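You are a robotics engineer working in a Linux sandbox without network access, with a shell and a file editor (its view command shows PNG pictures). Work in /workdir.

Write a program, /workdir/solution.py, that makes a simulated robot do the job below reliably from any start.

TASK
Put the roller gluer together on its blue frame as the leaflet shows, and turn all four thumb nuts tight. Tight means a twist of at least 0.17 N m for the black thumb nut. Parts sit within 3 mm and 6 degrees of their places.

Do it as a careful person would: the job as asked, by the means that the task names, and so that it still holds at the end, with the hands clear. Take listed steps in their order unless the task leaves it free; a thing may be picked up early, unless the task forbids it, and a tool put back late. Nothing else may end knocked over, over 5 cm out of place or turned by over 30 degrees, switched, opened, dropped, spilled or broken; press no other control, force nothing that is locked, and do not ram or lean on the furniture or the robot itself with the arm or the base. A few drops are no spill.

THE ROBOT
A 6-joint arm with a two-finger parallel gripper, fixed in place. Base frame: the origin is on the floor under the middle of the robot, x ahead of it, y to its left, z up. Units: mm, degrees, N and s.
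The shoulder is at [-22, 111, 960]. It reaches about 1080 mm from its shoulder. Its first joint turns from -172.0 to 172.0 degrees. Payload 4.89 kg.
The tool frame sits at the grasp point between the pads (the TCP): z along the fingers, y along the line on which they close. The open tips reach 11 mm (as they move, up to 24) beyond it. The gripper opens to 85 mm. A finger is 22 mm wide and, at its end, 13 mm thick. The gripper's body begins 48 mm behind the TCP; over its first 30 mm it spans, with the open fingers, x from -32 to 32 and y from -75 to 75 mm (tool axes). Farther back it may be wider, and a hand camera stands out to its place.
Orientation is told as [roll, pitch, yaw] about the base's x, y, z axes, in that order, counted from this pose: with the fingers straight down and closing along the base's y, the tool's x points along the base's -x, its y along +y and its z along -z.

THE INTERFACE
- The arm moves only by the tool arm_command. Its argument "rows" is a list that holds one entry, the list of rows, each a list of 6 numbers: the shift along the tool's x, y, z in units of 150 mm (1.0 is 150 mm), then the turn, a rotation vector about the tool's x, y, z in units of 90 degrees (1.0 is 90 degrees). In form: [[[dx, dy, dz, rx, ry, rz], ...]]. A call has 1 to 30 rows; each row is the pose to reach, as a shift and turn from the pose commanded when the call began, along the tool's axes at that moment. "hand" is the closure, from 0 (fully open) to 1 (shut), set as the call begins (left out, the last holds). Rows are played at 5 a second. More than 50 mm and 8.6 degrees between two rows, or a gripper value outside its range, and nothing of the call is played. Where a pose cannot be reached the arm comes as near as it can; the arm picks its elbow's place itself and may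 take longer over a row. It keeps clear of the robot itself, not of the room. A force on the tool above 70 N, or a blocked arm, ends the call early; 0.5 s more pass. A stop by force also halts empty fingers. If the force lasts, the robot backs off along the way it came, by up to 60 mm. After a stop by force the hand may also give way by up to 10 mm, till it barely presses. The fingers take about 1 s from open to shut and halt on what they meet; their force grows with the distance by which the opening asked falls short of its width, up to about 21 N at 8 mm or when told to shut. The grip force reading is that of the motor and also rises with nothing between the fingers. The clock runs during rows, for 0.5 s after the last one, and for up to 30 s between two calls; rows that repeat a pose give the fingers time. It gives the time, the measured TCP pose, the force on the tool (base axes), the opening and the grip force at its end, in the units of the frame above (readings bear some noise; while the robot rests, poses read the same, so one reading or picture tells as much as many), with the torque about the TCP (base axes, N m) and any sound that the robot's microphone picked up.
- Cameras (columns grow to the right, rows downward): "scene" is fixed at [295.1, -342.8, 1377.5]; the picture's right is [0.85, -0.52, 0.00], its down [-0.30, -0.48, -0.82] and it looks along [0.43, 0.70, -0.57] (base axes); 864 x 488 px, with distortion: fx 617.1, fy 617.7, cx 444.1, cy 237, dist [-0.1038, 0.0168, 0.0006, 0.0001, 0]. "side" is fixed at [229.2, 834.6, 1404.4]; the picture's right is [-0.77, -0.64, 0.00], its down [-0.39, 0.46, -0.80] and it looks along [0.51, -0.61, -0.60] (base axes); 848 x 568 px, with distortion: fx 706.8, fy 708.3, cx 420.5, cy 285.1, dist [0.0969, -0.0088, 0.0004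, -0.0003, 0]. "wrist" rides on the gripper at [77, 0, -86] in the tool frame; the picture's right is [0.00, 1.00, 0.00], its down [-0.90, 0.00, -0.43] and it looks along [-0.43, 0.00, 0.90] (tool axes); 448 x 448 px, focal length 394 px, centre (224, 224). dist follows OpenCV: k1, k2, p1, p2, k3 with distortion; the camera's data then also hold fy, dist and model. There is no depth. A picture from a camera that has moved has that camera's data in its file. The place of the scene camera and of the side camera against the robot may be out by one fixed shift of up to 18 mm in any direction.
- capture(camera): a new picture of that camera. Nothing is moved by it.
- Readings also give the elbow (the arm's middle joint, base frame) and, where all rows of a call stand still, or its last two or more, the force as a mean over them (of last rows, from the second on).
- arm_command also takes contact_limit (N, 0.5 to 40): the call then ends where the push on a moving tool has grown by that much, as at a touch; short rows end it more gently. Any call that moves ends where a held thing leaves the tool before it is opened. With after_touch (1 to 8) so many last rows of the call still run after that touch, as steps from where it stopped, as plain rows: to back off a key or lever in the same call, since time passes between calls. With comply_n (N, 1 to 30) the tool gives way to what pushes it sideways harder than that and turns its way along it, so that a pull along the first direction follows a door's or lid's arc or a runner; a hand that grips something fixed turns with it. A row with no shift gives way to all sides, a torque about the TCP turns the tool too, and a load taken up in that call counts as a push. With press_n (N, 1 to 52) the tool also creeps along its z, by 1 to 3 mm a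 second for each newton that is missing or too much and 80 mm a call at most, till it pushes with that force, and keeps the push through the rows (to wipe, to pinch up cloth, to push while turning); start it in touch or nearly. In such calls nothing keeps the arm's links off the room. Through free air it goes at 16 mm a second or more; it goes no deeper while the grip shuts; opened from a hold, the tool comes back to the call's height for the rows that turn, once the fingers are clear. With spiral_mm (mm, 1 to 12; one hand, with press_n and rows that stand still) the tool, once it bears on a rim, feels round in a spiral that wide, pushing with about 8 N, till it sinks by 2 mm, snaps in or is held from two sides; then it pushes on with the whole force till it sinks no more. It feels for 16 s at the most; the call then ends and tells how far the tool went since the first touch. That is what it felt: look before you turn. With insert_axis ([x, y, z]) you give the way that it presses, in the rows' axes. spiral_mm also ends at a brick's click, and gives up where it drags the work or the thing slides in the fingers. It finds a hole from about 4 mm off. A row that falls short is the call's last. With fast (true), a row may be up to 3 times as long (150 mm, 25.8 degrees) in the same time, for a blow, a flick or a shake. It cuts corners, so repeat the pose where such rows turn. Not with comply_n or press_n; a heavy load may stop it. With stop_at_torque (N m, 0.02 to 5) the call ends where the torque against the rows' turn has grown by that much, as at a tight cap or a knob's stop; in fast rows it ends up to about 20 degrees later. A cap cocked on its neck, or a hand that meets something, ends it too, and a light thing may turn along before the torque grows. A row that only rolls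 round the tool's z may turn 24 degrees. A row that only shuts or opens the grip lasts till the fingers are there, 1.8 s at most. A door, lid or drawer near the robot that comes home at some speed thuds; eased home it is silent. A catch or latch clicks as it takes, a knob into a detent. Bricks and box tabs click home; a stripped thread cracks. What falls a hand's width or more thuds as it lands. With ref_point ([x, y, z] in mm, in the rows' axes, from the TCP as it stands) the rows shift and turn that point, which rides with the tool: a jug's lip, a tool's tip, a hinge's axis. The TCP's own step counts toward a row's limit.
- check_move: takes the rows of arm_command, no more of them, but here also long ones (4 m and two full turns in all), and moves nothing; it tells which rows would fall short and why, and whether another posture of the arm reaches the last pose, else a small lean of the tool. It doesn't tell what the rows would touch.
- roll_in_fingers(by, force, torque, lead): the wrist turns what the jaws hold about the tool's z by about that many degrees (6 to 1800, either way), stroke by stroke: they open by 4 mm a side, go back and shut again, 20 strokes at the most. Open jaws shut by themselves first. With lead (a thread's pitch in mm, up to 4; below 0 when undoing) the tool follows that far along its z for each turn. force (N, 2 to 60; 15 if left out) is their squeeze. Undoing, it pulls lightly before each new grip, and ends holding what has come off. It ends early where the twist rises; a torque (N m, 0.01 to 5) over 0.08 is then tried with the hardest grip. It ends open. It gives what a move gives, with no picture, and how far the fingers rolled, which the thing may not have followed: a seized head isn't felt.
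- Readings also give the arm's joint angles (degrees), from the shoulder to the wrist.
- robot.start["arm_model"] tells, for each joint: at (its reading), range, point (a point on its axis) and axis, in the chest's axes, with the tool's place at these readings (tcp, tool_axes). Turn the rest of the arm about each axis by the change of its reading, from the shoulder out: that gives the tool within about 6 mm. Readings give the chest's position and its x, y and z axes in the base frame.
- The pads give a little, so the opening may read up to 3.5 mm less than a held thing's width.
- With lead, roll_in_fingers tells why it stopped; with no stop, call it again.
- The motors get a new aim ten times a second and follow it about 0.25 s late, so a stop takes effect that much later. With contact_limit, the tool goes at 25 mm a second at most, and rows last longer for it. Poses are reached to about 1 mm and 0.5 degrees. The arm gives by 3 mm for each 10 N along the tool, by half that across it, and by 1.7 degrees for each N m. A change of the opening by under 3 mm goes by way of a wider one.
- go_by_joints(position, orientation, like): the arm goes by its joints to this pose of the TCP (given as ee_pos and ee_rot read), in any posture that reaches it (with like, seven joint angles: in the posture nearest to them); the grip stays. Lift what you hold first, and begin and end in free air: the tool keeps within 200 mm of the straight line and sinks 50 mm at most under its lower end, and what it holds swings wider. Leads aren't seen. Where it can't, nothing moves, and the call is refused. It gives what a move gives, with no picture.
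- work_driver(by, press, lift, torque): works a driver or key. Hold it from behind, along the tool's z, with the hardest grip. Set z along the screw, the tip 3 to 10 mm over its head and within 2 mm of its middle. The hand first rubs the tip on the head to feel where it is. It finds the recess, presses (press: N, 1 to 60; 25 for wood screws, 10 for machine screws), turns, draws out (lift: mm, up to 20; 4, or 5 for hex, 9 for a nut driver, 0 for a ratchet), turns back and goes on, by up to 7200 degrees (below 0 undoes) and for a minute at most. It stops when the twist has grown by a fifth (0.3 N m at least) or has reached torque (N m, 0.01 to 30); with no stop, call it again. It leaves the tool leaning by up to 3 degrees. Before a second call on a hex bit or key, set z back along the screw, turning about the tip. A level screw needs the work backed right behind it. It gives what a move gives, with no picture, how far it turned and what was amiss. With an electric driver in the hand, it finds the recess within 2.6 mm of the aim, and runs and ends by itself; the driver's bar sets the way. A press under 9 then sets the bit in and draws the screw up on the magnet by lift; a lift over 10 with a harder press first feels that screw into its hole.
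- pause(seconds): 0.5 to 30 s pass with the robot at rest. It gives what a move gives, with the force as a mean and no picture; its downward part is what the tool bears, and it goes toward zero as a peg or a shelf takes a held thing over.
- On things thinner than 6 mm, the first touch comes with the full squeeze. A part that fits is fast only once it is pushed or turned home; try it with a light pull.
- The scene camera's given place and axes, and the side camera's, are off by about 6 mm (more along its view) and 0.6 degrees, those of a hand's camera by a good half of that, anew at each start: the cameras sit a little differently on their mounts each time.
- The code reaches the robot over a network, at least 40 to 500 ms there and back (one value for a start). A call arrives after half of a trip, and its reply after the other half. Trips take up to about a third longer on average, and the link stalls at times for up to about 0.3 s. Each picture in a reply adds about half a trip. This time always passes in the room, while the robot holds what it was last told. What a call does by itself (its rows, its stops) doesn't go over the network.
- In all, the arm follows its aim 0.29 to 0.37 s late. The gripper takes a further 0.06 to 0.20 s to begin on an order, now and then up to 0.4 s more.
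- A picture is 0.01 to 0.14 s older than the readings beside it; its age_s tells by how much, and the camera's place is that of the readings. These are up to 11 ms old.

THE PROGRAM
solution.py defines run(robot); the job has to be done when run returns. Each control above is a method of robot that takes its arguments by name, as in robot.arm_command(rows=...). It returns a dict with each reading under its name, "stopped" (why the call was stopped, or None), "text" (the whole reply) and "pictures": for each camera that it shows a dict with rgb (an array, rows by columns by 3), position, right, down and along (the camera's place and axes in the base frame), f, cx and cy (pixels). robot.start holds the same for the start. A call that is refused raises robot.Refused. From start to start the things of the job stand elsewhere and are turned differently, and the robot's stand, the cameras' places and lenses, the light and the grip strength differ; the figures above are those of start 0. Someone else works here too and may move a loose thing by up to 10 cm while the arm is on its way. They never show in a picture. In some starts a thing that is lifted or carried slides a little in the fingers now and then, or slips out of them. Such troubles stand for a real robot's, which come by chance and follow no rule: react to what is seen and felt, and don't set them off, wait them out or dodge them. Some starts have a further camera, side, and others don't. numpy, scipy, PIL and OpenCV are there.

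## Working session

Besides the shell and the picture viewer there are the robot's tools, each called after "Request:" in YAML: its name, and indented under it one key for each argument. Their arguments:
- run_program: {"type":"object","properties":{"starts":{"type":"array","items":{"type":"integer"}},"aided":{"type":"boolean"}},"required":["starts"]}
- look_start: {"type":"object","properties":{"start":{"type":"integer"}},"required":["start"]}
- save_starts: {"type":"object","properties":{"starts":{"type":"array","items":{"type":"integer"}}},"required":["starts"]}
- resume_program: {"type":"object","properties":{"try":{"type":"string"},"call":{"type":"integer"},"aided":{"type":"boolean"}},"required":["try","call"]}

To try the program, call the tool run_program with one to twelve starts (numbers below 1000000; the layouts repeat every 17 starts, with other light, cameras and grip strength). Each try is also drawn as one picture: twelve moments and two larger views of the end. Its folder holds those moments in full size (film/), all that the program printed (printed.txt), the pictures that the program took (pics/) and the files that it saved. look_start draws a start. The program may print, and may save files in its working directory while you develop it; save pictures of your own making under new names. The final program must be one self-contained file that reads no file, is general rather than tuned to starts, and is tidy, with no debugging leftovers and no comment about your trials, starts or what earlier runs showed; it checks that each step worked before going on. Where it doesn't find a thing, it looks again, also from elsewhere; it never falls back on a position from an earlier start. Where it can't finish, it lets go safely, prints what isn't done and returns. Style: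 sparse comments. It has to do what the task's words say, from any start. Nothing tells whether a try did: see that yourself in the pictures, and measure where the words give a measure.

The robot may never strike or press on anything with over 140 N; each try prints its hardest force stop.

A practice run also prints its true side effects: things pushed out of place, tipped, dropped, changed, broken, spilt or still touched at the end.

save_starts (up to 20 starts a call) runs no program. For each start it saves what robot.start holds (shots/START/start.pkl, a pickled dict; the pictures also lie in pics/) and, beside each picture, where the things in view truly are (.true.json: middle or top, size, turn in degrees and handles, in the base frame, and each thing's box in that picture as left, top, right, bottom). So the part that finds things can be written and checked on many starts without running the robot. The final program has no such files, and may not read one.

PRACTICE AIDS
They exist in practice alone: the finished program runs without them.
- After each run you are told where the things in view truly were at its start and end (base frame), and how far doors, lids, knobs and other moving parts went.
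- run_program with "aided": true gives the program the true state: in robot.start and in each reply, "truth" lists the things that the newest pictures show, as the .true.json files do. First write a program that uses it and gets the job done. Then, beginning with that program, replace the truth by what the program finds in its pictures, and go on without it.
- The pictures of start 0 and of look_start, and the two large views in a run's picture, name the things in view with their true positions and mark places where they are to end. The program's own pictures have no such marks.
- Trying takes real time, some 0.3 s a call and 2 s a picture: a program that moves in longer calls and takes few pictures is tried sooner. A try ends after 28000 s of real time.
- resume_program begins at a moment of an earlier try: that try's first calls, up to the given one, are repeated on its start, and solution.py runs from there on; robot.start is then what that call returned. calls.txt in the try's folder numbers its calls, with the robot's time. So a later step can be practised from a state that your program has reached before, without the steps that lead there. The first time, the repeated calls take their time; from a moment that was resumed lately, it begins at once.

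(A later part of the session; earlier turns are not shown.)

```bash
cd /workdir && ls -la && wc -l src/*.py && cat build.py dev.py ld.py && cat src/a_geom.py src/b_model.py
```

```text
total 6812
drwxr-xr-x  8 agent agent    4096 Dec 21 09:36 .
drwxr-xr-x 22 root  root     4096 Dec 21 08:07 ..
drwxr-xr-x  2 agent agent    4096 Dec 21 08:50 __pycache__
-rw-r--r--  1 agent agent    3506 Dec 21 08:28 ba0.py
-rw-r--r--  1 agent agent     972 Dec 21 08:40 blue0.py
-rw-r--r--  1 agent agent     321 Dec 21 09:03 build.py
-rw-r--r--  1 agent agent    5630 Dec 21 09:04 cal.pkl
-rw-r--r--  1 agent agent     982 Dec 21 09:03 dev.py
-rw-r--r--  1 agent agent     693 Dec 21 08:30 fit2.py
-rw-r--r--  1 agent agent    2074 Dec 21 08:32 fit3.py
-rw-r--r--  1 agent agent    2812 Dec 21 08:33 fit4.py
-rw-r--r--  1 agent agent    3074 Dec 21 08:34 fit5.py
-rw-r--r--  1 agent agent    2319 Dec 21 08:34 fit6.py
-rw-r--r--  1 agent agent    5399 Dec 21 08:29 fitdim.py
-rw-r--r--  1 agent agent   47196 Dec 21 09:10 fits.pkl
-rw-r--r--  1 agent agent    1244 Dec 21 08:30 framefit.pkl
-rw-r--r--  1 agent agent    1244 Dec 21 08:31 framefit2.pkl
-rw-r--r--  1 agent agent     571 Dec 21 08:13 geo0.py
-rw-r--r--  1 agent agent 6757842 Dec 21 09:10 labels.pkl
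-rw-r--r--  1 agent agent     477 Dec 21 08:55 ld.py
-rw-r--r--  1 agent agent     182 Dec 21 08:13 lib0.py
-rw-r--r--  1 agent agent    1595 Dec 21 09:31 pal.py
-rw-r--r--  1 agent agent    1385 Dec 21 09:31 palette.txt
drwxr-xr-x  2 agent agent    4096 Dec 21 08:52 pics
drwxr-xr-x 26 agent agent    4096 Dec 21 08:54 runs
drwxr-xr-x 47 agent agent    4096 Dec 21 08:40 shots
-rw-r--r--  1 agent agent   14054 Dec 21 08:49 solution.py
drwxr-xr-x  2 agent agent    4096 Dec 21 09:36 src
drwxr-xr-x  3 agent agent    4096 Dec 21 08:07 start0
-rw-r--r--  1 agent agent     201 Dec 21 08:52 sv.py
-rw-r--r--  1 agent agent    1310 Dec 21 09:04 t1.py
-rw-r--r--  1 agent agent     309 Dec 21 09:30 t2.py
-rw-r--r--  1 agent agent    2715 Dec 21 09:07 t3.py
-rw-r--r--  1 agent agent    1669 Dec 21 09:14 t4.py
-rw-r--r--  1 agent agent     672 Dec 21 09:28 t5.py
-rw-r--r--  1 agent agent    1498 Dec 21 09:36 t6.py
-rw-r--r--  1 agent agent     647 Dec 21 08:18 tools.py
  211 src/a_geom.py
  150 src/b_model.py
  106 src/c_arm.py
  265 src/d_vision.py
  149 src/e_world.py
  123 src/f_plan.py
 1004 total
import glob,sys
def source(skip=()):
    return ''.join(open(f).read() for f in sorted(glob.glob('/workdir/src/*.py')) if not any(k in f for k in skip))
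if __name__=='__main__':
    s=source()
    for f in sys.argv[1:]: s+='\n\n'+open(f).read()
    open('/workdir/solution.py','w').write(s); print(s.count('\n'),'lines')
# dev helpers: `from dev import *` gives the whole program plus drawing tools
import build, ld, pickle, time, json, glob
from tools import sheet
open('/tmp/_sol.py','w').write(build.source())
exec(compile(build.source(),'/tmp/_sol.py','exec'))
np.set_printoptions(suppress=True,precision=2,linewidth=200)
def draw(view,things,K=2,col=(255,0,255),im=None,crop=None):
    if im is None: im=cv2.resize(np.clip(view.rgb,0,255).astype('u1'),None,fx=K,fy=K,interpolation=cv2.INTER_CUBIC)
    for th in things:
        p=apply(th.T,th.shape.seen_edges(apply(inv(th.T),view.eye))[0])
        p=p[apply(inv(view.T),p)[:,2]>5]
        for u in (view.project(p)+.5)*K-.5:
            if abs(u).max()<5000: cv2.circle(im,(int(round(u[0])),int(round(u[1]))),1 if K>2 else 0,col,-1)
    if crop is not None:
        c=((view.project(crop[0])+.5)*K).astype(int); h=int(crop[1]*K); im=np.pad(im,((h,h),(h,h),(0,0))); c=np.clip(c,0,im.shape[0]-2*h); im=im[c[1]:c[1]+2*h,c[0]:c[0]+2*h]
    return im
import pickle, glob, json, numpy as np
def shots(s):
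    return pickle.load(open(glob.glob(f'runs/01[12]_start{s}/shots.pkl')[0],'rb'))
def start(s):
    return pickle.load(open(f'shots/{s}/start.pkl','rb'))
def truth(s):
    out={}
    for c in ('scene','side','wrist'):
        try:
            for t in json.load(open(f'shots/{s}/pics/000_{c}.true.json'))['things']: out[(t['name'],tuple(t['centre']))]=t
        except FileNotFoundError: pass
    return list(out.values())
import collections
import functools
import itertools
import math

import cv2
import numpy as np
from scipy import ndimage
from scipy.spatial.transform import Rotation

X, Y, Z = np.eye(3)
DOWN = np.diag([-1.0, 1.0, -1.0])


# ---------------------------------------------------------------- poses

def turn(axis, degrees):
    return Rotation.from_rotvec(np.asarray(axis, float) * degrees, degrees=True).as_matrix()


def pose(p=(0, 0, 0), R=None):
    T = np.eye(4)
    T[:3, 3] = p
    if R is not None:
        T[:3, :3] = R
    return T


def flat(x, y, z, yaw=0.0):
    return pose((x, y, z), turn(Z, yaw))


def inv(T):
    return pose(-T[:3, :3].T @ T[:3, 3], T[:3, :3].T)


def apply(T, points):
    return np.asarray(points, float) @ T[:3, :3].T + T[:3, 3]


def shifted(T, by):
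    return pose(T[:3, 3] + by, T[:3, :3])


def nudged(T, d):
    """T shifted by d[:3] and turned about its own origin by d[3:] degrees, in the outer axes."""
    return pose(T[:3, 3] + d[:3], turn(d[3:], 1) @ T[:3, :3])


def rotvec(R):
    return Rotation.from_matrix(R).as_rotvec(degrees=True)


def norm(v):
    return math.hypot(*v)


def cross(a, b):
    return np.array([a[1] * b[2] - a[2] * b[1], a[2] * b[0] - a[0] * b[2], a[0] * b[1] - a[1] * b[0]])


def unit(v):
    return np.asarray(v, float) / max(norm(v), 1e-12)


def angle(a, b):
    return math.degrees(math.acos(np.clip(unit(a) @ unit(b), -1, 1)))


def yaw_of(v):
    return math.degrees(math.atan2(v[1], v[0]))


def gap(A, B):
    return norm(A[:3, 3] - B[:3, 3]), norm(rotvec(A[:3, :3] @ B[:3, :3].T))


# ---------------------------------------------------------------- solids

class Box:
    def __init__(self, centre, size, paint=None):
        self.c, self.h, self.paint = np.array(centre, float), np.array(size, float) / 2, paint

    def distance(self, p):
        q = np.abs(p - self.c) - self.h
        return np.linalg.norm(np.maximum(q, 0), axis=-1) + np.minimum(q.max(-1), 0)

    def span(self, o, d):
        middle, half = (self.c[:, None] - o) / d, self.h[:, None] / np.abs(d)
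        return (middle - half).max(0), (middle + half).min(0)

    def edges(self, step):
        for k in range(3):
            n = max(2, round(2 * self.h[k] / step))
            for i in (-1, 1):
                for j in (-1, 1):
                    p = np.tile(np.roll([0.0, i, j], k), (n, 1))
                    p[:, k] = (np.arange(n) + 0.5) * 2 / n - 1
                    yield self.c + p * self.h, np.tile(np.eye(3)[k], (n, 1))

    def outline(self, eye, step):
        return []

    def skin(self, step):
        axes = [np.linspace(-1, 1, max(2, math.ceil(2 * h / step) + 1)) for h in self.h]
        g = np.stack(np.meshgrid(*axes), -1).reshape(-1, 3)
        return self.c + g[np.abs(g).max(1) > 0.999] * self.h


class Cyl:
    def __init__(self, centre, axis, diameter, length, paint=None):
        self.c, self.k, self.r, self.l, self.paint = np.array(centre, float), axis, diameter / 2, length / 2, paint
        self.a, self.u, self.v = np.roll(np.eye(3), -axis, 0)

    def distance(self, p):
        p = p - self.c
        a, b = np.hypot(p @ self.u, p @ self.v) - self.r, np.abs(p[..., self.k]) - self.l
        return np.hypot(np.maximum(a, 0), np.maximum(b, 0)) + np.minimum(np.maximum(a, b), 0)

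    def span(self, o, d):
        (oa, ou, ov), (da, du, dv) = ([w[(self.k + i) % 3] for i in range(3)] for w in (o - self.c[:, None], d))
        a, b = du * du + dv * dv, ou * du + ov * dv
        root = a * self.r ** 2 - (ou * dv - ov * du) ** 2
        s, middle, half = np.sqrt(np.maximum(root, 0)), -oa / da, self.l / np.abs(da)
        return np.maximum((-b - s) / a, middle - half), np.where(root > 0, np.minimum((s - b) / a, middle + half), -1e9)

    def ring(self, step):
        t = np.linspace(0, 2 * np.pi, max(12, round(2 * np.pi * self.r / step)), endpoint=False)[:, None] + 0.1
        return np.cos(t) * self.u + np.sin(t) * self.v

    def edges(self, step):
        out = self.ring(step)
        for end in (-1, 1):
            yield self.c + end * self.l * self.a + self.r * out, np.cross(self.a, out)

    def outline(self, eye, step):
        e = eye - self.c
        e = e - (e @ self.a) * self.a
        if norm(e) < 1.2 * self.r:
            return []
        n = max(2, round(2 * self.l / step))
        line = self.c + ((np.arange(n) + 0.5) * 2 / n - 1)[:, None] * self.l * self.a
        cos = self.r / norm(e)
        side = np.cross(self.a, unit(e)) * math.sqrt(1 - cos * cos)
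        return [(line + self.r * (cos * unit(e) + s * side), np.tile(self.a, (n, 1))) for s in (-1, 1)]

    def skin(self, step):
        out = self.ring(step)
        along = np.linspace(-self.l, self.l, max(2, math.ceil(2 * self.l / step) + 1))
        rings = [(t, self.r) for t in along] + [(t, r) for t in along[[0, -1]] for r in np.arange(self.r - step, 0, -step)]
        return self.c + np.concatenate([t * self.a + r * out for t, r in rings])


class Shape:
    """A union of boxes and cylinders, less some cuts."""

    def __init__(self, solids, cuts=(), step=2.0):
        self.solids, self.cuts, self.step = solids, cuts, step
        found = [(p, t, np.full(len(p), i if i < len(solids) else 0))
                 for i, s in enumerate([*solids, *cuts]) for p, t in s.edges(step)]
        p, t, owner = map(np.concatenate, zip(*found))
        u = np.cross(t, np.where(np.abs(t[:, 2:]) > 0.9, X, Z))
        u = np.where(np.abs(t[:, :1]) + np.abs(t[:, 2:]) < 1e-6, X, u)
        u /= np.linalg.norm(u, axis=1, keepdims=True)
        v = np.cross(t, u)
        filled = sum(self.distance(p + 0.4 * (math.cos(a) * u + math.sin(a) * v)) < 0
                     for a in (np.arange(8) + 0.5) * np.pi / 4)
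        crease = filled % 4 != 0
        self.points, self.tangents, self.owner = p[crease], t[crease], owner[crease]
        self.skin = np.concatenate([s.skin(4.0) for s in solids])
        self.lo, self.hi = self.skin.min(0), self.skin.max(0)
        self.radius = float(np.linalg.norm(self.skin, axis=1).max())
        self.bounds = Box((self.lo + self.hi) / 2, self.hi - self.lo + 1)
        self.corners = np.stack(np.meshgrid(*zip(self.lo, self.hi)), -1).reshape(-1, 3)

    def distance(self, p):
        d = np.min([s.distance(p) for s in self.solids], 0)
        for cut in self.cuts:
            d = np.maximum(d, -cut.distance(p))
        return d

    def cast(self, o, d):
        """Where rays o + t d first meet the shape (inf for a miss), and which solid they meet."""
        shape = np.broadcast_shapes(o.shape, d.shape)
        o, d = (np.broadcast_to(w, shape).reshape(-1, 3).T.copy() for w in (o, np.where(np.abs(d) < 1e-7, 1e-7, d)))
        depth, which = np.full(d.shape[1], np.inf), np.zeros(d.shape[1], int)
        near, far = self.bounds.span(o, d)
        close = np.flatnonzero(near < far)
        if len(close):
            o, d, hits = o[:, close], d[:, close], []
            holes = [cut.span(o, d) for cut in self.cuts]
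            for solid in self.solids:
                near, far = solid.span(o, d)
                for a, b in holes:
                    near = np.where((a <= near + 1e-6) & (b > near), b, near)
                hits.append(np.where((near < far - 1e-6) & (far > 0), near, np.inf))
            depth[close], which[close] = np.min(hits, 0), np.argmin(hits, 0)
        return depth.reshape(shape[:-1]), which.reshape(shape[:-1])

    def hides(self, eye, p, slack=0.7):
        d = p - eye
        length = np.sqrt(np.einsum("ij,ij->i", d, d))
        return self.cast(eye, d / length[:, None])[0] < length - slack

    def seen_edges(self, eye):
        found = [(self.points, self.tangents, self.owner)]
        for i, solid in enumerate(self.solids):
            found += [(p, t, np.full(len(p), i)) for p, t in solid.outline(eye, self.step)]
        p, t, owner = map(np.concatenate, zip(*found))
        seen = ~self.hides(eye, p) & (self.distance(p) > -0.2)
        return p[seen], t[seen], owner[seen]


# ---------------------------------------------------------------- the kit

BENCH = 740.0
POST_STUDS = ((52, 19.5), (-52, -19.5))
FEED_STUDS = ((26, -68), (26, -123))


def frame_shape():
    solids = [Box((0, 0, 5.15), (147.2, 88.2, 10.3), "blue"), Box((10.3, -89.7, 5.15), (58.3, 95.2, 10.3), "blue"),
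              Box((11, -92.85, 31.8), (45.3, 79.2, 53.5), "blue")]
    for i in (-1, 1):
        solids += [Box((52 * i, 0, 14.3), (11.6, 30, 18.6), "blue"), Box((24.8 * i, 0, 10.8), (2.1, 38.3, 11.7), "blue"),
                   Box((0, 37.8 * i, 10.8), (28.2, 2.1, 11.7), "blue")]
        for j in (-1, 1):
            solids += [Box((52 * i, 19.5 * j, 55.1), (10.8, 12.7, 100.3), "blue"), Cyl((67 * i, 36 * j, 11), 2, 6.8, 3, "pale")]
    solids += [Cyl((x, y, 114.65), 2, 5.85, 29.3, "pale") for x, y in POST_STUDS]
    solids += [Cyl((x, y, 68.3), 2, 5.85, 36.6, "pale") for x, y in FEED_STUDS]
    return Shape(solids, step=3.0)


def cradle_shape():
    walls = [Box((52 * i, 0, 18.5), (12, 109, 37), "wood") for i in (-1, 1)]
    return Shape([Box((0, 0, 2.8), (116, 109, 5.6), "wood"), *walls],
                 [Box((52 * i, 28 * j, 34), (12.02, 12.4, 6.02)) for i in (-1, 1) for j in (-1, 1)], step=3.0)


def bearing_shape(height, paint, notches):
    flanges = [Box((8.1 * i, 0, 0), (3, 34, height), paint) for i in (-1, 1)]
    cuts = [cut for k in notches for cut in (Cyl((0, 0, height / 2 * k), 0, 10.4, 19.22),
                                             Box((0, 0, (height / 2 + 0.49) * k), (19.22, 10.4, 1)))]
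    return Shape([Box((0, 0, 0), (13.2, 24, height), paint), *flanges], cuts, step=1.5)


def roller_shape(diameter, length, paint, handwheel):
    solids = [Cyl((0, 0, 0), 0, diameter, length, paint), Cyl((0, 0, 0), 0, 16, 82, "pale")]
    if handwheel:
        return Shape(solids + [Cyl((9, 0, 0), 0, 10, 144, "pale"), Cyl((84, 0, 0), 0, 41.6, 11.4, "black")])
    return Shape(solids + [Cyl((0, 0, 0), 0, 10, 126, "pale")])


def holes(places, diameter, depth, z=0):
    return [Cyl((x, y, z), 2, diameter, depth + 0.02) for x, y in places]


def tip_reach(width):
    """How far the finger tips stand beyond the TCP."""
    return math.sqrt(57.15 ** 2 - (min(width, 86) / 2 - 4.9) ** 2) - 32.5


@functools.lru_cache(None)
def hand_shape(width, whole=True):
    tip, y = tip_reach(width), width / 2
    solids = []
    for i in (-1, 1):
        solids += [Box((0, i * (y + 3.3), tip - 19), (22, 6.6, 38)), Box((0, i * (y + 10), tip - 23), (15, 7, 46)),
                   Box((0, i * (y + 17), tip - 52), (27, 28, 19)), Box((0, i * (y + 7), tip - 48), (39, 13, 18))]
    if whole:
        solids += [Box((0, i * 56, -64), (27, 38, 62)) for i in (-1, 1)]
        solids += [Box((0, 0, -66), (40, 2 * max(y + 8, 38), 36)), Cyl((0, 0, -66), 2, 64, 36), Cyl((0, 0, -163), 2, 78, 158),
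                   Box((79.5, 0, -101.5), (33, 26, 41)), Box((-42, 0, -101.5), (22, 40, 35))]
    return Shape(solids, step=10.0)


class Kind:
    """A sort of part. A grip is (middle, closing axis, width, half size of the patch that the pads can bear on)."""

    def __init__(self, name, count, shape, grips, same, rests, spin=None):
        self.name, self.count, self.shape, self.grips, self.spin = name, count, shape, grips, spin
        self.paint = shape.solids[0].paint
        self.same = [np.eye(3)] + [turn(axis, 180) for axis in same]
        self.rests = [np.eye(3)] + [turn(axis, degrees) for axis, degrees in rests]
        body = shape.solids[0].skin(4.0) if spin is X else shape.skin
        self.radius = math.sqrt(np.ptp(body[:, 0]) * np.ptp(body[:, 1]) / math.pi)

    def resting(self, R, x, y):
        return pose((x, y, -(self.shape.skin @ R[2]).min()), R)


def bearing(name, height, paint, notches):
    grips = [((0, 0, 0), X, 19.2, (0, 17, height / 2)), ((0, 0, 0), Y, 34, (9.6, 0, height / 2))]
    both = len(notches) == 2
    return Kind(name, 2, bearing_shape(height, paint, notches), grips, [Z, X, Y] if both else [Z],
                [(X, 90), (Y, 90)] + ([] if both else [(X, 180)]))


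def roller(name, diameter, length, paint, handwheel):
    grips = [((0, 0, 0), Y, diameter, (length / 2, 0, 0))]
    grips += [((x, 0, 0), Y, 16, (8, 0, 0)) for x in (length / 2 + 14, -length / 2 - 14)]
    return Kind(name, 1, roller_shape(diameter, length, paint, handwheel), grips, [] if handwheel else [Z], [], spin=X)


FRAME, CRADLE = frame_shape(), cradle_shape()
LOWER = bearing("brass lower bearing", 21, "brass", [1])
MIDDLE = bearing("white middle bearing", 41, "pale", [-1, 1])
TOP = bearing("red top bearing", 21, "red", [-1])
GLUE_ROLLER = roller("brass glue roller", 47.6, 17.4, "brass", True)
PRESS_ROLLER = roller("green press roller", 32, 44, "green", False)
PAN = Kind("orange glue pan", 1, Shape([Box((0, 0, 0), (43.6, 69.6, 24), "orange")], [Box((0, 0, 1.3), (38.4, 64.4, 21.42))]),
           [((0, 0, 0), Y, 70, (22, 0, 12)), ((0, 0, 0), X, 44, (0, 35, 12))], [Z], [(X, 180), (Y, 90), (X, 90)])
BRIDGE = Kind("silver bridge plate", 1,
              Shape([Box((0, 0, -9), (128, 58, 8), "pale"), Box((0, 0, 3), (39, 11.6, 20), "pale")], holes(POST_STUDS, 7.6, 8, -9)),
              [((0, 0, 4), Y, 11.6, (19.5, 0, 9)), ((0, 0, -9), Y, 58, (64, 0, 4))], [Z], [(X, 142), (X, 180)])
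FEED = Kind("cream feed plate", 1, Shape([Box((0, 0, 0), (58, 102, 10), "pale")], holes(((17, -36), (17, 19)), 7.5, 10)),
            [((0, 0, 0), X, 58, (0, 51, 5))], [], [(Y, 180)])
BAR = Kind("purple guide bar", 1, Shape([Box((0, 0, 0), (18, 80, 14), "purple")], holes(((0, -27.5), (0, 27.5)), 7.5, 14)),
           [((0, 0, 0), X, 18, (0, 40, 7)), ((0, 0, 0), Z, 14, (9, 40, 0)), ((0, 0, 0), Y, 80, (9, 0, 7))], [Z, X, Y], [(Y, 90)])
BUFFER = Kind("yellow rubber buffer", 2, Shape([Cyl((0, 0, 0), 2, 18, 10, "yellow")], holes([(0, 0)], 7.1, 10), step=1.0),
              [((0, 0, 0), Y, 18, (0, 0, 5))], [X], [(X, 90)], spin=Z)
NUT = Kind("black thumb nut", 4,
           Shape([Cyl((0, 0, 2.1), 2, 23.3, 11.8, "black"), Cyl((0, 0, -5), 2, 13.5, 6, "black")], holes([(0, 0)], 6.1, 16), step=1.0),
           [((0, 0, 2.1), Y, 23.3, (0, 0, 5.9))], [], [(X, 180), (X, 90)], spin=Z)
KINDS = [PRESS_ROLLER, GLUE_ROLLER, PAN, BAR, TOP, BUFFER, LOWER, BRIDGE, FEED, MIDDLE, NUT]


# The leaflet's steps: the part, its place, how far above that it first meets the frame, and how far it may slide down by itself.
Step = collections.namedtuple("Step", "kind goal entry slide", defaults=(0,))
STEPS = [Step(PAN, flat(0, 0, 23), 6, 4),
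         *(Step(LOWER, flat(x, 0, 34.5), 83, 28) for x in (-52, 52)),
         Step(GLUE_ROLLER, flat(0, 0, 45), 67),
         *(Step(MIDDLE, flat(x, 0, 65.5), 62) for x in (-52, 52)),
         Step(PRESS_ROLLER, flat(0, 0, 86), 26),
         *(Step(TOP, flat(x, 0, 96.5), 21) for x in (-52, 52)),
         Step(BRIDGE, flat(0, 0, 120), 23),
         *(Step(BUFFER, flat(x, y, 120), 15) for x, y in POST_STUDS),
         *(Step(NUT, flat(x, y, 133), 5) for x, y in POST_STUDS),
         Step(FEED, flat(9, -87, 64), 28.5),
         Step(BAR, flat(26, -95.5, 76), 18.5),
         *(Step(NUT, flat(x, y, 91), 4.5) for x, y in FEED_STUDS)]


class Thing:
    def __init__(self, shape, T, kind=None):
        self.shape, self.T, self.kind = shape, T, kind
        self.fitted, self.misses, self.cached = False, 0, (None, None)

    def relief(self):
        """The lowest corner of the thing's outline in plan, and its heights from there in cells of 1 mm."""
        if self.cached[0] is not self.T:
            plan = apply(self.T, self.shape.skin)[:, :2]
            lo, hi = np.floor(plan.min(0)).astype(int) - 1, np.ceil(plan.max(0)).astype(int) + 2
            above = np.stack(np.meshgrid(np.arange(lo[0], hi[0]), np.arange(lo[1], hi[1]), [500], indexing="ij"), -1)[:, :, 0]
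            depth = self.shape.cast(apply(inv(self.T), above), -self.T[2, :3])[0]
            self.cached = self.T, (lo, np.maximum(500 - depth, 0))
        return self.cached[1]

    def hides(self, eye, p):
        back = inv(self.T)
        return self.shape.hides(apply(back, eye), apply(back, p))
```

```bash
cd /workdir && cat src/c_arm.py src/d_vision.py
```

```text
# ---------------------------------------------------------------- the arm

UPPER_ARM, FOREARM, SIDE_OFFSET, WRIST_LINK, HAND_LENGTH = 425.0, 392.0, 134.0, 100.0, 242.0


class Arm:
    """Poses are told in the working axes, into which origin takes the base frame."""

    def __init__(self, robot):
        self.robot, start = robot, robot.start
        self.origin, self.mount, self.offsets = flat(0, 0, -BENCH), GIVEN_MOUNT.copy(), []
        first_joint = np.array(start["arm_model"]["point"][0]) @ np.array(start["chest axes"])
        self.shoulder = apply(self.origin, start["chest position"] + first_joint)
        self.note(start)

    def note(self, reply):
        self.reading = pose(reply["ee_pos"], Rotation.from_euler("xyz", reply["ee_rot"], degrees=True).as_matrix() @ DOWN)
        self.width, self.force = reply["grip_width"], self.origin[:3, :3] @ reply["contact_force"]
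        self.stopped, self.text = reply.get("stopped"), reply["text"]

    @property
    def tool(self):
        return self.origin @ shifted(self.reading, np.median(self.offsets, 0) if self.offsets else 0)

    def rebase(self, F):
        self.origin, self.shoulder = inv(F) @ self.origin, apply(inv(F), self.shoulder)

    def look(self):
        view = View(self.robot.capture(camera="wrist")["pictures"]["wrist"], self.origin, self.mount, self.width)
        self.offsets.append((inv(self.origin) @ view.tool - self.reading)[:3, 3])
        return view

    def links(self, p, z):
        """For a TCP and tool axis: the arm plane's normal, the last link's direction, and the forearm's end."""
        wrist = p - HAND_LENGTH * z - self.shoulder
        bearing = math.atan2(wrist[1], wrist[0]) - math.asin(SIDE_OFFSET / max(norm(wrist[:2]), SIDE_OFFSET))
        side = np.array([-math.sin(bearing), math.cos(bearing), 0])
        out = unit(cross(z, side))
        return side, out, wrist - WRIST_LINK * out - SIDE_OFFSET * side

    def roll(self, T):
        out = self.links(T[:3, 3], T[:3, 2])[1]
        return math.degrees(math.atan2(T[:3, 0] @ cross(out, T[:3, 2]), -T[:3, 0] @ out))

    def rolled(self, p, z, roll):
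        out = self.links(p, z)[1]
        x = turn(z, roll) @ -out
        return pose(p, np.column_stack([x, cross(z, x), z]))

    def reaches(self, T, spare=12.0, roll=165.0):
        side, _, end = self.links(T[:3, 3], T[:3, 2])
        return (norm(end) < UPPER_ARM + FOREARM - spare and end @ cross(side, Z) > 170
                and T[2, 2] < -0.3 and abs(self.roll(T)) < roll)

    def bones(self, T):
        """Centres of balls of 62 mm radius that cover the forearm and wrist."""
        side, out, end = self.links(T[:3, 3], T[:3, 2])
        length = min(norm(end), UPPER_ARM + FOREARM)
        ahead = (UPPER_ARM ** 2 - FOREARM ** 2 + length ** 2) / (2 * length)
        elbow = unit(end) * ahead + cross(unit(end), side) * math.sqrt(max(UPPER_ARM ** 2 - ahead ** 2, 0))
        knee = end + SIDE_OFFSET * side
        return self.shoulder + np.concatenate([np.linspace(elbow, end, 9), np.linspace(end, knee, 4)[1:],
                                               np.linspace(knee, knee + WRIST_LINK * out, 3)[1:]])

    def line(self, A, B, step, swing=7.0):
        """Poses from A to B on a straight line, rolling the way that the last joint allows."""
        r0, r1 = self.roll(A), self.roll(B)
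        if gap(A, B)[1] < 3:
            r1 = r0 + (r1 - r0 + 180) % 360 - 180
        n = max(1, math.ceil(max(norm(B[:3, 3] - A[:3, 3]) / step, gap(A, B)[1] / swing, abs(r1 - r0) / swing)))
        while True:
            poses = [self.rolled(A[:3, 3] + (B - A)[:3, 3] * t, unit(A[:3, 2] + (B - A)[:3, 2] * t), r0 + (r1 - r0) * t)
                     for t in np.arange(1, n + 1) / n]
            if all(gap(a, b)[1] < 8.2 for a, b in zip([A] + poses, poses)) or n > 150:
                return poses
            n += 1 + n // 5

    def play(self, poses, **options):
        """Runs through the poses; False if something ended that early."""
        origin = self.tool
        for i in range(0, len(poses), 30):
            steps = [inv(origin) @ T for T in poses[i:i + 30]]
            rows = [[float(v) for v in np.r_[D[:3, 3] / 150, rotvec(D[:3, :3]) / 90]] for D in steps]
            self.note(self.robot.arm_command(rows=[rows], **options))
            if self.stopped or "out of reach" in self.text:
                return False
            origin = poses[i + len(rows) - 1]
        return True

    def move(self, T, step=30.0, rest=1, **options):
        return self.play(self.line(self.tool, T, step) + [T] * rest, **options)

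    def settle(self, T, within=0.3, tries=4):
        """Small guarded steps until the measured pose is T; False at a touch."""
        for _ in range(tries):
            off = T[:3, 3] - self.tool[:3, 3]
            if norm(off[:2]) < within and abs(off[2]) < 1.0 and gap(T, self.tool)[1] < 0.35:
                break
            if not self.move(T, step=3.0, contact_limit=5):
                return False
        return True

    def grip(self, width):
        self.play([self.tool] * 5, hand=float(np.clip(1 - width / 85, 0, 1)))


# ---------------------------------------------------------------- seeing

GIVEN_MOUNT = pose((76.8, 0, -86.13), turn((-19.98, -19.98, 88.39), 1))
BENCH_GREEN = np.array([104.0, 122.0, 98.0])
# Each paint's weight, its mean redness, yellowness and brightness, and the lower triangle of its scatter.
PALETTE = [
    ("bench", 0.9, (-3.4, 3.7, 55.2), (1.1, 0.1, 0.8, -0.1, 0.0, 2.0)),
    ("bench", 11.1, (-4.2, 3.9, 59.3), (1.0, 0.0, 0.6, 0.0, 0.2, 1.3)),
    ("blue", 2.9, (-3.3, -6.3, 59.4), (1.7, 1.9, 1.0, 0.6, 0.2, 1.8)),
    ("blue", 1.1, (-6.6, -9.6, 54.4), (1.4, 1.5, 1.5, -0.1, -0.3, 1.8)),
    ("wood", 1.0, (9.2, 14.8, 54.7), (2.4, 1.4, 1.2, 0.7, 0.0, 1.9)),
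    ("wood", 3.0, (10.8, 15.0, 60.8), (1.6, 1.6, 1.2, -0.8, 0.2, 1.5)),
    ("pale", 0.4, (1.3, 4.5, 59.8), (1.5, 1.2, 1.5, 0.4, -1.1, 2.3)),
    ("pale", 0.4, (1.9, 5.5, 65.2), (1.2, 1.3, 1.4, -0.1, 0.3, 1.0)),
    ("pale", 0.2, (0.3, 1.7, 65.8), (0.9, 1.1, 1.6, -0.3, -0.2, 1.2)),
    ("black", 1.0, (1.7, 3.0, 55.0), (1.3, 0.4, 1.1, 1.5, -0.6, 2.7)),
    ("brass", 0.2, (1.6, 10.5, 64.7), (1.9, 4.0, 4.4, -1.0, -0.2, 1.2)),
    ("brass", 0.3, (5.5, 22.4, 53.1), (3.5, 2.3, 3.8, 1.0, -0.4, 1.8)),
    ("brass", 0.5, (11.1, 27.0, 59.1), (2.7, 2.8, 1.9, -1.7, 0.3, 2.2)),
    ("yellow", 0.3, (8.7, 30.6, 57.1), (2.6, 2.7, 2.6, -1.2, 0.8, 2.5)),
    ("yellow", 0.7, (4.8, 25.0, 63.5), (2.7, 4.3, 2.2, -0.4, 0.1, 0.9)),
    ("orange", 1.0, (22.1, 24.6, 58.7), (5.3, 5.0, 2.6, -1.1, -0.8, 2.7)),
    ("red", 1.0, (30.3, 17.7, 58.3), (6.0, 3.0, 1.0, -0.6, -2.4, 3.3)),
    ("green", 1.0, (-17.8, 10.6, 57.2), (2.5, -0.6, 1.0, 0.1, 0.0, 2.3)),
    ("purple", 1.0, (10.0, -9.7, 59.6), (2.0, -1.2, 1.7, 0.8, 2.0, 2.4)),
]
PAINTS = list(dict.fromkeys(paint for paint, *_ in PALETTE))


def sample(image, uv, how=cv2.INTER_LINEAR):
    flat_uv = uv.reshape(len(uv), -1, 2).astype(np.float32)
    found = cv2.remap(image, flat_uv[..., 0], flat_uv[..., 1], how, borderMode=cv2.BORDER_REPLICATE)
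    return found.reshape(uv.shape[:-1] + image.shape[2:])


class View:
    """A picture, balanced on the bench's green. A hand camera's view follows later changes to its mount."""

    def __init__(self, picture, origin, mount=None, width=85.0):
        self.f = np.array([picture["f"], picture.get("fy", picture["f"])])
        self.centre = np.array([picture["cx"], picture["cy"]]) - 0.5
        rgb = picture["rgb"]
        if "dist" in picture:
            K = np.array([[self.f[0], 0, self.centre[0]], [0, self.f[1], self.centre[1]], [0, 0, 1]])
            rgb = cv2.undistort(rgb, K, np.array(picture["dist"], float))
        rgb = cv2.GaussianBlur(rgb.astype(np.float32), (0, 0), 0.6)
        r, g, b = np.log(rgb + 2).transpose(2, 0, 1)
        greenish = (g - r > 0.08) & (g - b > 0.02) & (g - r < 0.6)
        self.rgb = rgb * (BENCH_GREEN / np.median(rgb[greenish], 0) if greenish.sum() > 500 else 1)
        self.rgb = self.rgb.astype(np.float32)
        self.size = np.array(rgb.shape[1::-1])
        axes = np.column_stack([picture[k] for k in ("right", "down", "along")])
        self.tool = origin @ pose(picture["position"], Rotation.from_matrix(axes).as_matrix()) @ inv(GIVEN_MOUNT)
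        self.mount = GIVEN_MOUNT if mount is None else mount
        self.fingers = None if mount is None else hand_shape(round(width), False)

    @property
    def T(self):
        return self.tool @ self.mount

    @property
    def eye(self):
        return self.T[:3, 3]

    def likeness(self):
        """For each paint and pixel, from 0 to 1, how well the paint could explain the pixel."""
        r, g, b = np.clip(self.rgb, 0, 255).reshape(-1, 3).T
        total = r + g + b + 60
        colour = np.array([100 * (r - g) / total, 100 * ((r + g) / 2 - b) / total, 10 * np.log(total)])
        density = np.zeros((len(PAINTS), len(r)), np.float32)
        for paint, weight, mean, lower in PALETTE:
            L = np.zeros((3, 3), np.float32)
            L[np.tril_indices(3)] = lower
            z = np.linalg.inv(L) @ (colour - np.float32(mean)[:, None])
            density[PAINTS.index(paint)] += weight * (1 + (z * z).sum(0) / 6) ** -4.5 / L.diagonal().prod()
        return (density / (0.8 * density + 0.2 * density.sum(0) + 1e-6)).reshape(-1, *self.rgb.shape[:2])

    def project(self, p):
        q = apply(inv(self.T), p)
        return q[..., :2] / np.maximum(q[..., 2:], 1) * self.f + self.centre

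    def rays(self, uv):
        d = np.concatenate([(uv - self.centre) / self.f, np.ones_like(uv[..., :1])], -1) @ self.T[:3, :3].T
        return d / np.linalg.norm(d, axis=-1, keepdims=True)

    def at_height(self, uv, z):
        d = self.rays(np.asarray(uv, float))
        return self.eye + d * (z - self.eye[2]) / np.minimum(d[..., 2:], -0.05)

    def shows(self, p, others=(), border=3):
        uv = self.project(p)
        shown = ((uv > border) & (uv < self.size - 1 - border)).all(1)
        if not shown.any():
            return shown
        eye, middle = self.eye, p[shown].mean(0)
        way, spread = unit(middle - eye), np.linalg.norm(p[shown] - middle, axis=1).max()
        for thing in [Thing(self.fingers, self.tool), *others] if self.fingers else others:
            to = thing.T[:3, 3] - eye
            if to @ to - (to @ way) ** 2 < (thing.shape.radius + spread) ** 2 and shown.any():
                shown[shown] = ~thing.hides(eye, p[shown])
        return shown

    def nearest_edges(self, uv, n, reach):
        """For each pixel, the way along n to the likeliest edge within reach, and that edge's contrast."""
        step = 0.25 if reach < 3 else 0.5
        half = round(0.75 / step + 0.1)
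        s = np.arange(-reach - 1, reach + 1.01, step)
        line, along = uv[:, None] + s[:, None] * n[:, None], (n[:, ::-1] * [1, -1])[:, None]
        profile = sum(sample(self.rgb, line + k * along, cv2.INTER_CUBIC) for k in (-1, 0, 1)) / 3
        g, s = np.linalg.norm(profile[:, 2 * half:] - profile[:, :-2 * half], axis=2), s[half:-half]
        a, b, c = g[:, :-2], g[:, 1:-1], g[:, 2:]
        peaks = b * (b >= a) * (b >= c)
        i, j = np.arange(len(g)), (np.minimum(peaks, 40) ** 0.5 * np.exp(-(s[1:-1] / reach) ** 2)).argmax(1)
        a, b, c = a[i, j], b[i, j], c[i, j]
        return s[j + 1] + step * np.clip(0.5 * (a - c) / np.minimum(a - 2 * b + c, -1e-6), -1, 1), peaks[i, j]


class Edges:
    """How far a shape's edges lie from those in a view, and how that changes with its pose and the camera's."""

    def __init__(self, view, shape, T, reach, others=()):
        p, t, _ = shape.seen_edges(apply(inv(T), view.eye))
        p, t = apply(T, p), t @ T[:3, :3].T
        uv = view.project(p)
        along = view.project(p + t) - uv
        length = np.linalg.norm(along, axis=1)
        keep = view.shows(p, others) & (length > 0.35 * view.f[0] / norm(T[:3, 3] - view.eye))
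        p, uv, n = p[keep], uv[keep], (along[keep] / length[keep, None])[:, ::-1] * [1, -1]
        self.count = len(p)
        self.off, contrast = view.nearest_edges(uv, n, reach) if len(p) else np.zeros((2, 0))
        self.weight = np.clip(contrast / 30, 0, 1) ** 2 * (contrast > 7)
        self.found = int(((contrast > 9) & (np.abs(self.off) < 1.2)).sum())
        q = apply(inv(view.T), p)
        g = np.column_stack([n, -(n * q[:, :2]).sum(1) / q[:, 2]]) * view.f[0] / q[:, 2:]
        outer = g @ view.T[:3, :3].T
        self.by_pose = np.column_stack([outer, np.radians(np.cross(p - T[:3, 3], outer))])
        self.by_camera = -np.column_stack([g, np.radians(np.cross(q, g))])


def solve(J, off, weight, scale, prior, drift):
    """A robust least-squares step; prior is the information that pulls the earlier drift back."""
    step = np.zeros(J.shape[1])
    for _ in range(5):
        w = weight / (1 + ((off - J @ step) / scale) ** 2)
        step = np.linalg.solve(J.T @ (J * w[:, None]) + prior, J.T @ (w * off) - prior @ drift)
    return step


def leeway(shift, swing, axes=np.eye(3)):
    """How far a pose may be out, along and about the given axes."""
    return np.kron(np.eye(2), axes) * np.r_[np.broadcast_to(shift, 3), np.broadcast_to(swing, 3)]


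def refine(shape, T, views, spread, others=(), reaches=(4, 3, 2, 1.5)):
    """Fits a pose to edges; also returns how many edge points were found and how many looked for."""
    prior, drift = np.linalg.inv(spread @ spread.T + 1e-4 * np.eye(6)), np.zeros(6)
    for reach in reaches:
        seen = [Edges(view, shape, T, reach, others) for view in views]
        J, off, weight = (np.concatenate([getattr(e, k) for e in seen]) for k in ("by_pose", "off", "weight"))
        step = solve(J, off, weight, max(0.4, reach / 4), prior, drift)
        T, drift = nudged(T, step), drift + step
    return T, sum(e.found for e in seen), sum(e.count for e in seen)


def calibrate(mount, F, views, reaches):
    """Corrects the camera's mount in place, from views of the frame; returns the frame's pose and the share of edges found."""
    prior = np.diag(np.array([9, 9, 9, 0.01, 0.01, 9, 5, 5, 5, 1, 1, 1]) ** -2.0)
    for reach in reaches:
        seen = [Edges(view, FRAME, F, reach) for view in views]
        J, K, off, weight = (np.concatenate([getattr(e, k) for e in seen]) for k in ("by_pose", "by_camera", "off", "weight"))
        step = solve(np.hstack([J, K]), off, weight, max(0.4, reach / 4), prior, np.zeros(12))
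        F = nudged(F, step[:6])
        mount[:] = mount @ pose(step[6:9], turn(step[9:], 1))
    return F, sum(e.found for e in seen) / max(sum(e.count for e in seen), 1)


class Stencil:
    """The points of a shape that a view shows, with a halo round them, to score nearby poses by colour."""

    def __init__(self, view, shape, T, others=(), cells=26):
        self.view = view
        uv = np.clip(view.project(apply(T, shape.corners)), -100, view.size + 100)
        pitch = max(1.0, math.sqrt(np.prod(np.ptp(uv, axis=0))) / cells)
        halo = max(4.5, 1.5 * pitch)
        axes = [np.arange(a - halo, b + halo, pitch) for a, b in zip(uv.min(0), uv.max(0))]
        o, d = apply(inv(T), view.eye), view.rays(np.stack(np.meshgrid(*axes), -1)) @ T[:3, :3]
        depth, solid = shape.cast(o, d)
        away, nearest = ndimage.distance_transform_edt(~np.isfinite(depth), return_indices=True)
        depth, solid = depth[tuple(nearest)], solid[tuple(nearest)]
        keep = ((away == 0) | (away * pitch >= 2) & (away * pitch <= halo)) & np.isfinite(depth)
        points, inside, solid = o + d[keep] * depth[keep, None], away[keep] == 0, solid[keep]
        shown = view.shows(apply(T, points), others, border=1)
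        self.share = (shown & inside).sum() / max(inside.sum(), 1)
        self.points, self.inside = points[shown], inside[shown]
        self.paints = np.array([PAINTS.index(s.paint) for s in shape.solids])[solid[shown]]
        self.weights = np.where(self.inside, 1 / max(self.inside.sum(), 1), -1 / max((~self.inside).sum(), 1))

    def values(self, poses, paints):
        view, M = self.view, (inv(self.view.T) @ poses).astype(np.float32)
        x, y, z = (M[:, :3, :3] @ self.points.T.astype(np.float32) + M[:, :3, 3:]).transpose(1, 0, 2)
        u, v = (np.clip((w / z * float(view.f[i]) + float(view.centre[i] + 0.5)).astype(int), 0, view.size[i] - 1)
                for i, w in enumerate((x, y)))
        return view.likeness.take((paints * view.size[1] + v) * view.size[0] + u)

    def score(self, poses):
        return self.values(poses, self.paints) @ self.weights

    def ground(self, T, others):
        """For each point of the halo, whether it shows the bench or a known thing."""
        halo = apply(T, self.points[~self.inside])
        known = ~self.view.shows(self.view.eye + 3 * (halo - self.view.eye), others, border=0)
        return known | (self.values(T[None], 0)[0, ~self.inside] > 0.3)


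def scattered(T, d):
    poses = np.tile(T, (len(d), 1, 1))
    poses[:, :3, :3] = Rotation.from_rotvec(d[:, 3:], degrees=True).as_matrix() @ T[:3, :3]
    poses[:, :3, 3] += d[:, :3]
    return poses


def colour_score(stencils, poses):
    return sum(s.share * s.score(poses) for s in stencils) / max(sum(s.share for s in stencils), 0.3)


def search(shape, T, views, spread, others=(), rounds=3):
    """Fits a pose by colour, from further off than edges allow."""
    rng = np.random.default_rng(0)
    for _ in range(rounds):
        stencils = [Stencil(view, shape, T, others) for view in views]
        mean, width = np.zeros(spread.shape[1]), 1.0
        for _ in range(3):
            d = mean + width * rng.normal(size=(90, len(mean)))
            d[0] = mean
            scores = colour_score(stencils, scattered(T, d @ spread.T))
            best = d[np.argsort(-scores)[:10]]
            mean, width = best.mean(0), best.std(0) + 0.15 * width
        T, spread = nudged(T, spread @ mean), 0.5 * spread
    return T, scores.max()


def scan(shape, view, poses, reach, others=()):
    """Slides each pose about by up to reach, and returns them with their scores, best first."""
    steps = np.linspace(-reach, reach, 9)
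    d = np.array([(x, y, 0, 0, 0, 0) for x in steps for y in steps])
    found = []
    for T in poses:
        moved = scattered(T, d)
        scores = colour_score([Stencil(view, shape, T, others, cells=20)], moved)
        found.append((scores.max(), moved[scores.argmax()]))
    return sorted(found, key=lambda item: -item[0])


def blobs(view, paint, radius, height):
    """Places at this height where the view shows a patch of the paint of about this radius, each with its contrast."""
    small = [cv2.resize(view.likeness[PAINTS.index(p)], None, fx=0.25, fy=0.25, interpolation=cv2.INTER_AREA)
             for p in (paint, "bench", "blue", "wood")]
    r = 0.25 * radius * view.f[0] / norm(view.at_height(view.centre, height) - view.eye)
    response = cv2.GaussianBlur(small[0], (0, 0), 0.6 * r) - cv2.GaussianBlur(small[0], (0, 0), 1.5 * r)
    response *= 0.2 + cv2.GaussianBlur(np.minimum(sum(small[1:]), 1), (0, 0), 1.5 * r)
    v, u = np.nonzero((response == ndimage.maximum_filter(response, 2 * round(r / 2) + 3)) & (response > 0.06))
    return list(zip(response[v, u], view.at_height(np.column_stack([u, v]) * 4 + 1.5, height)))
```

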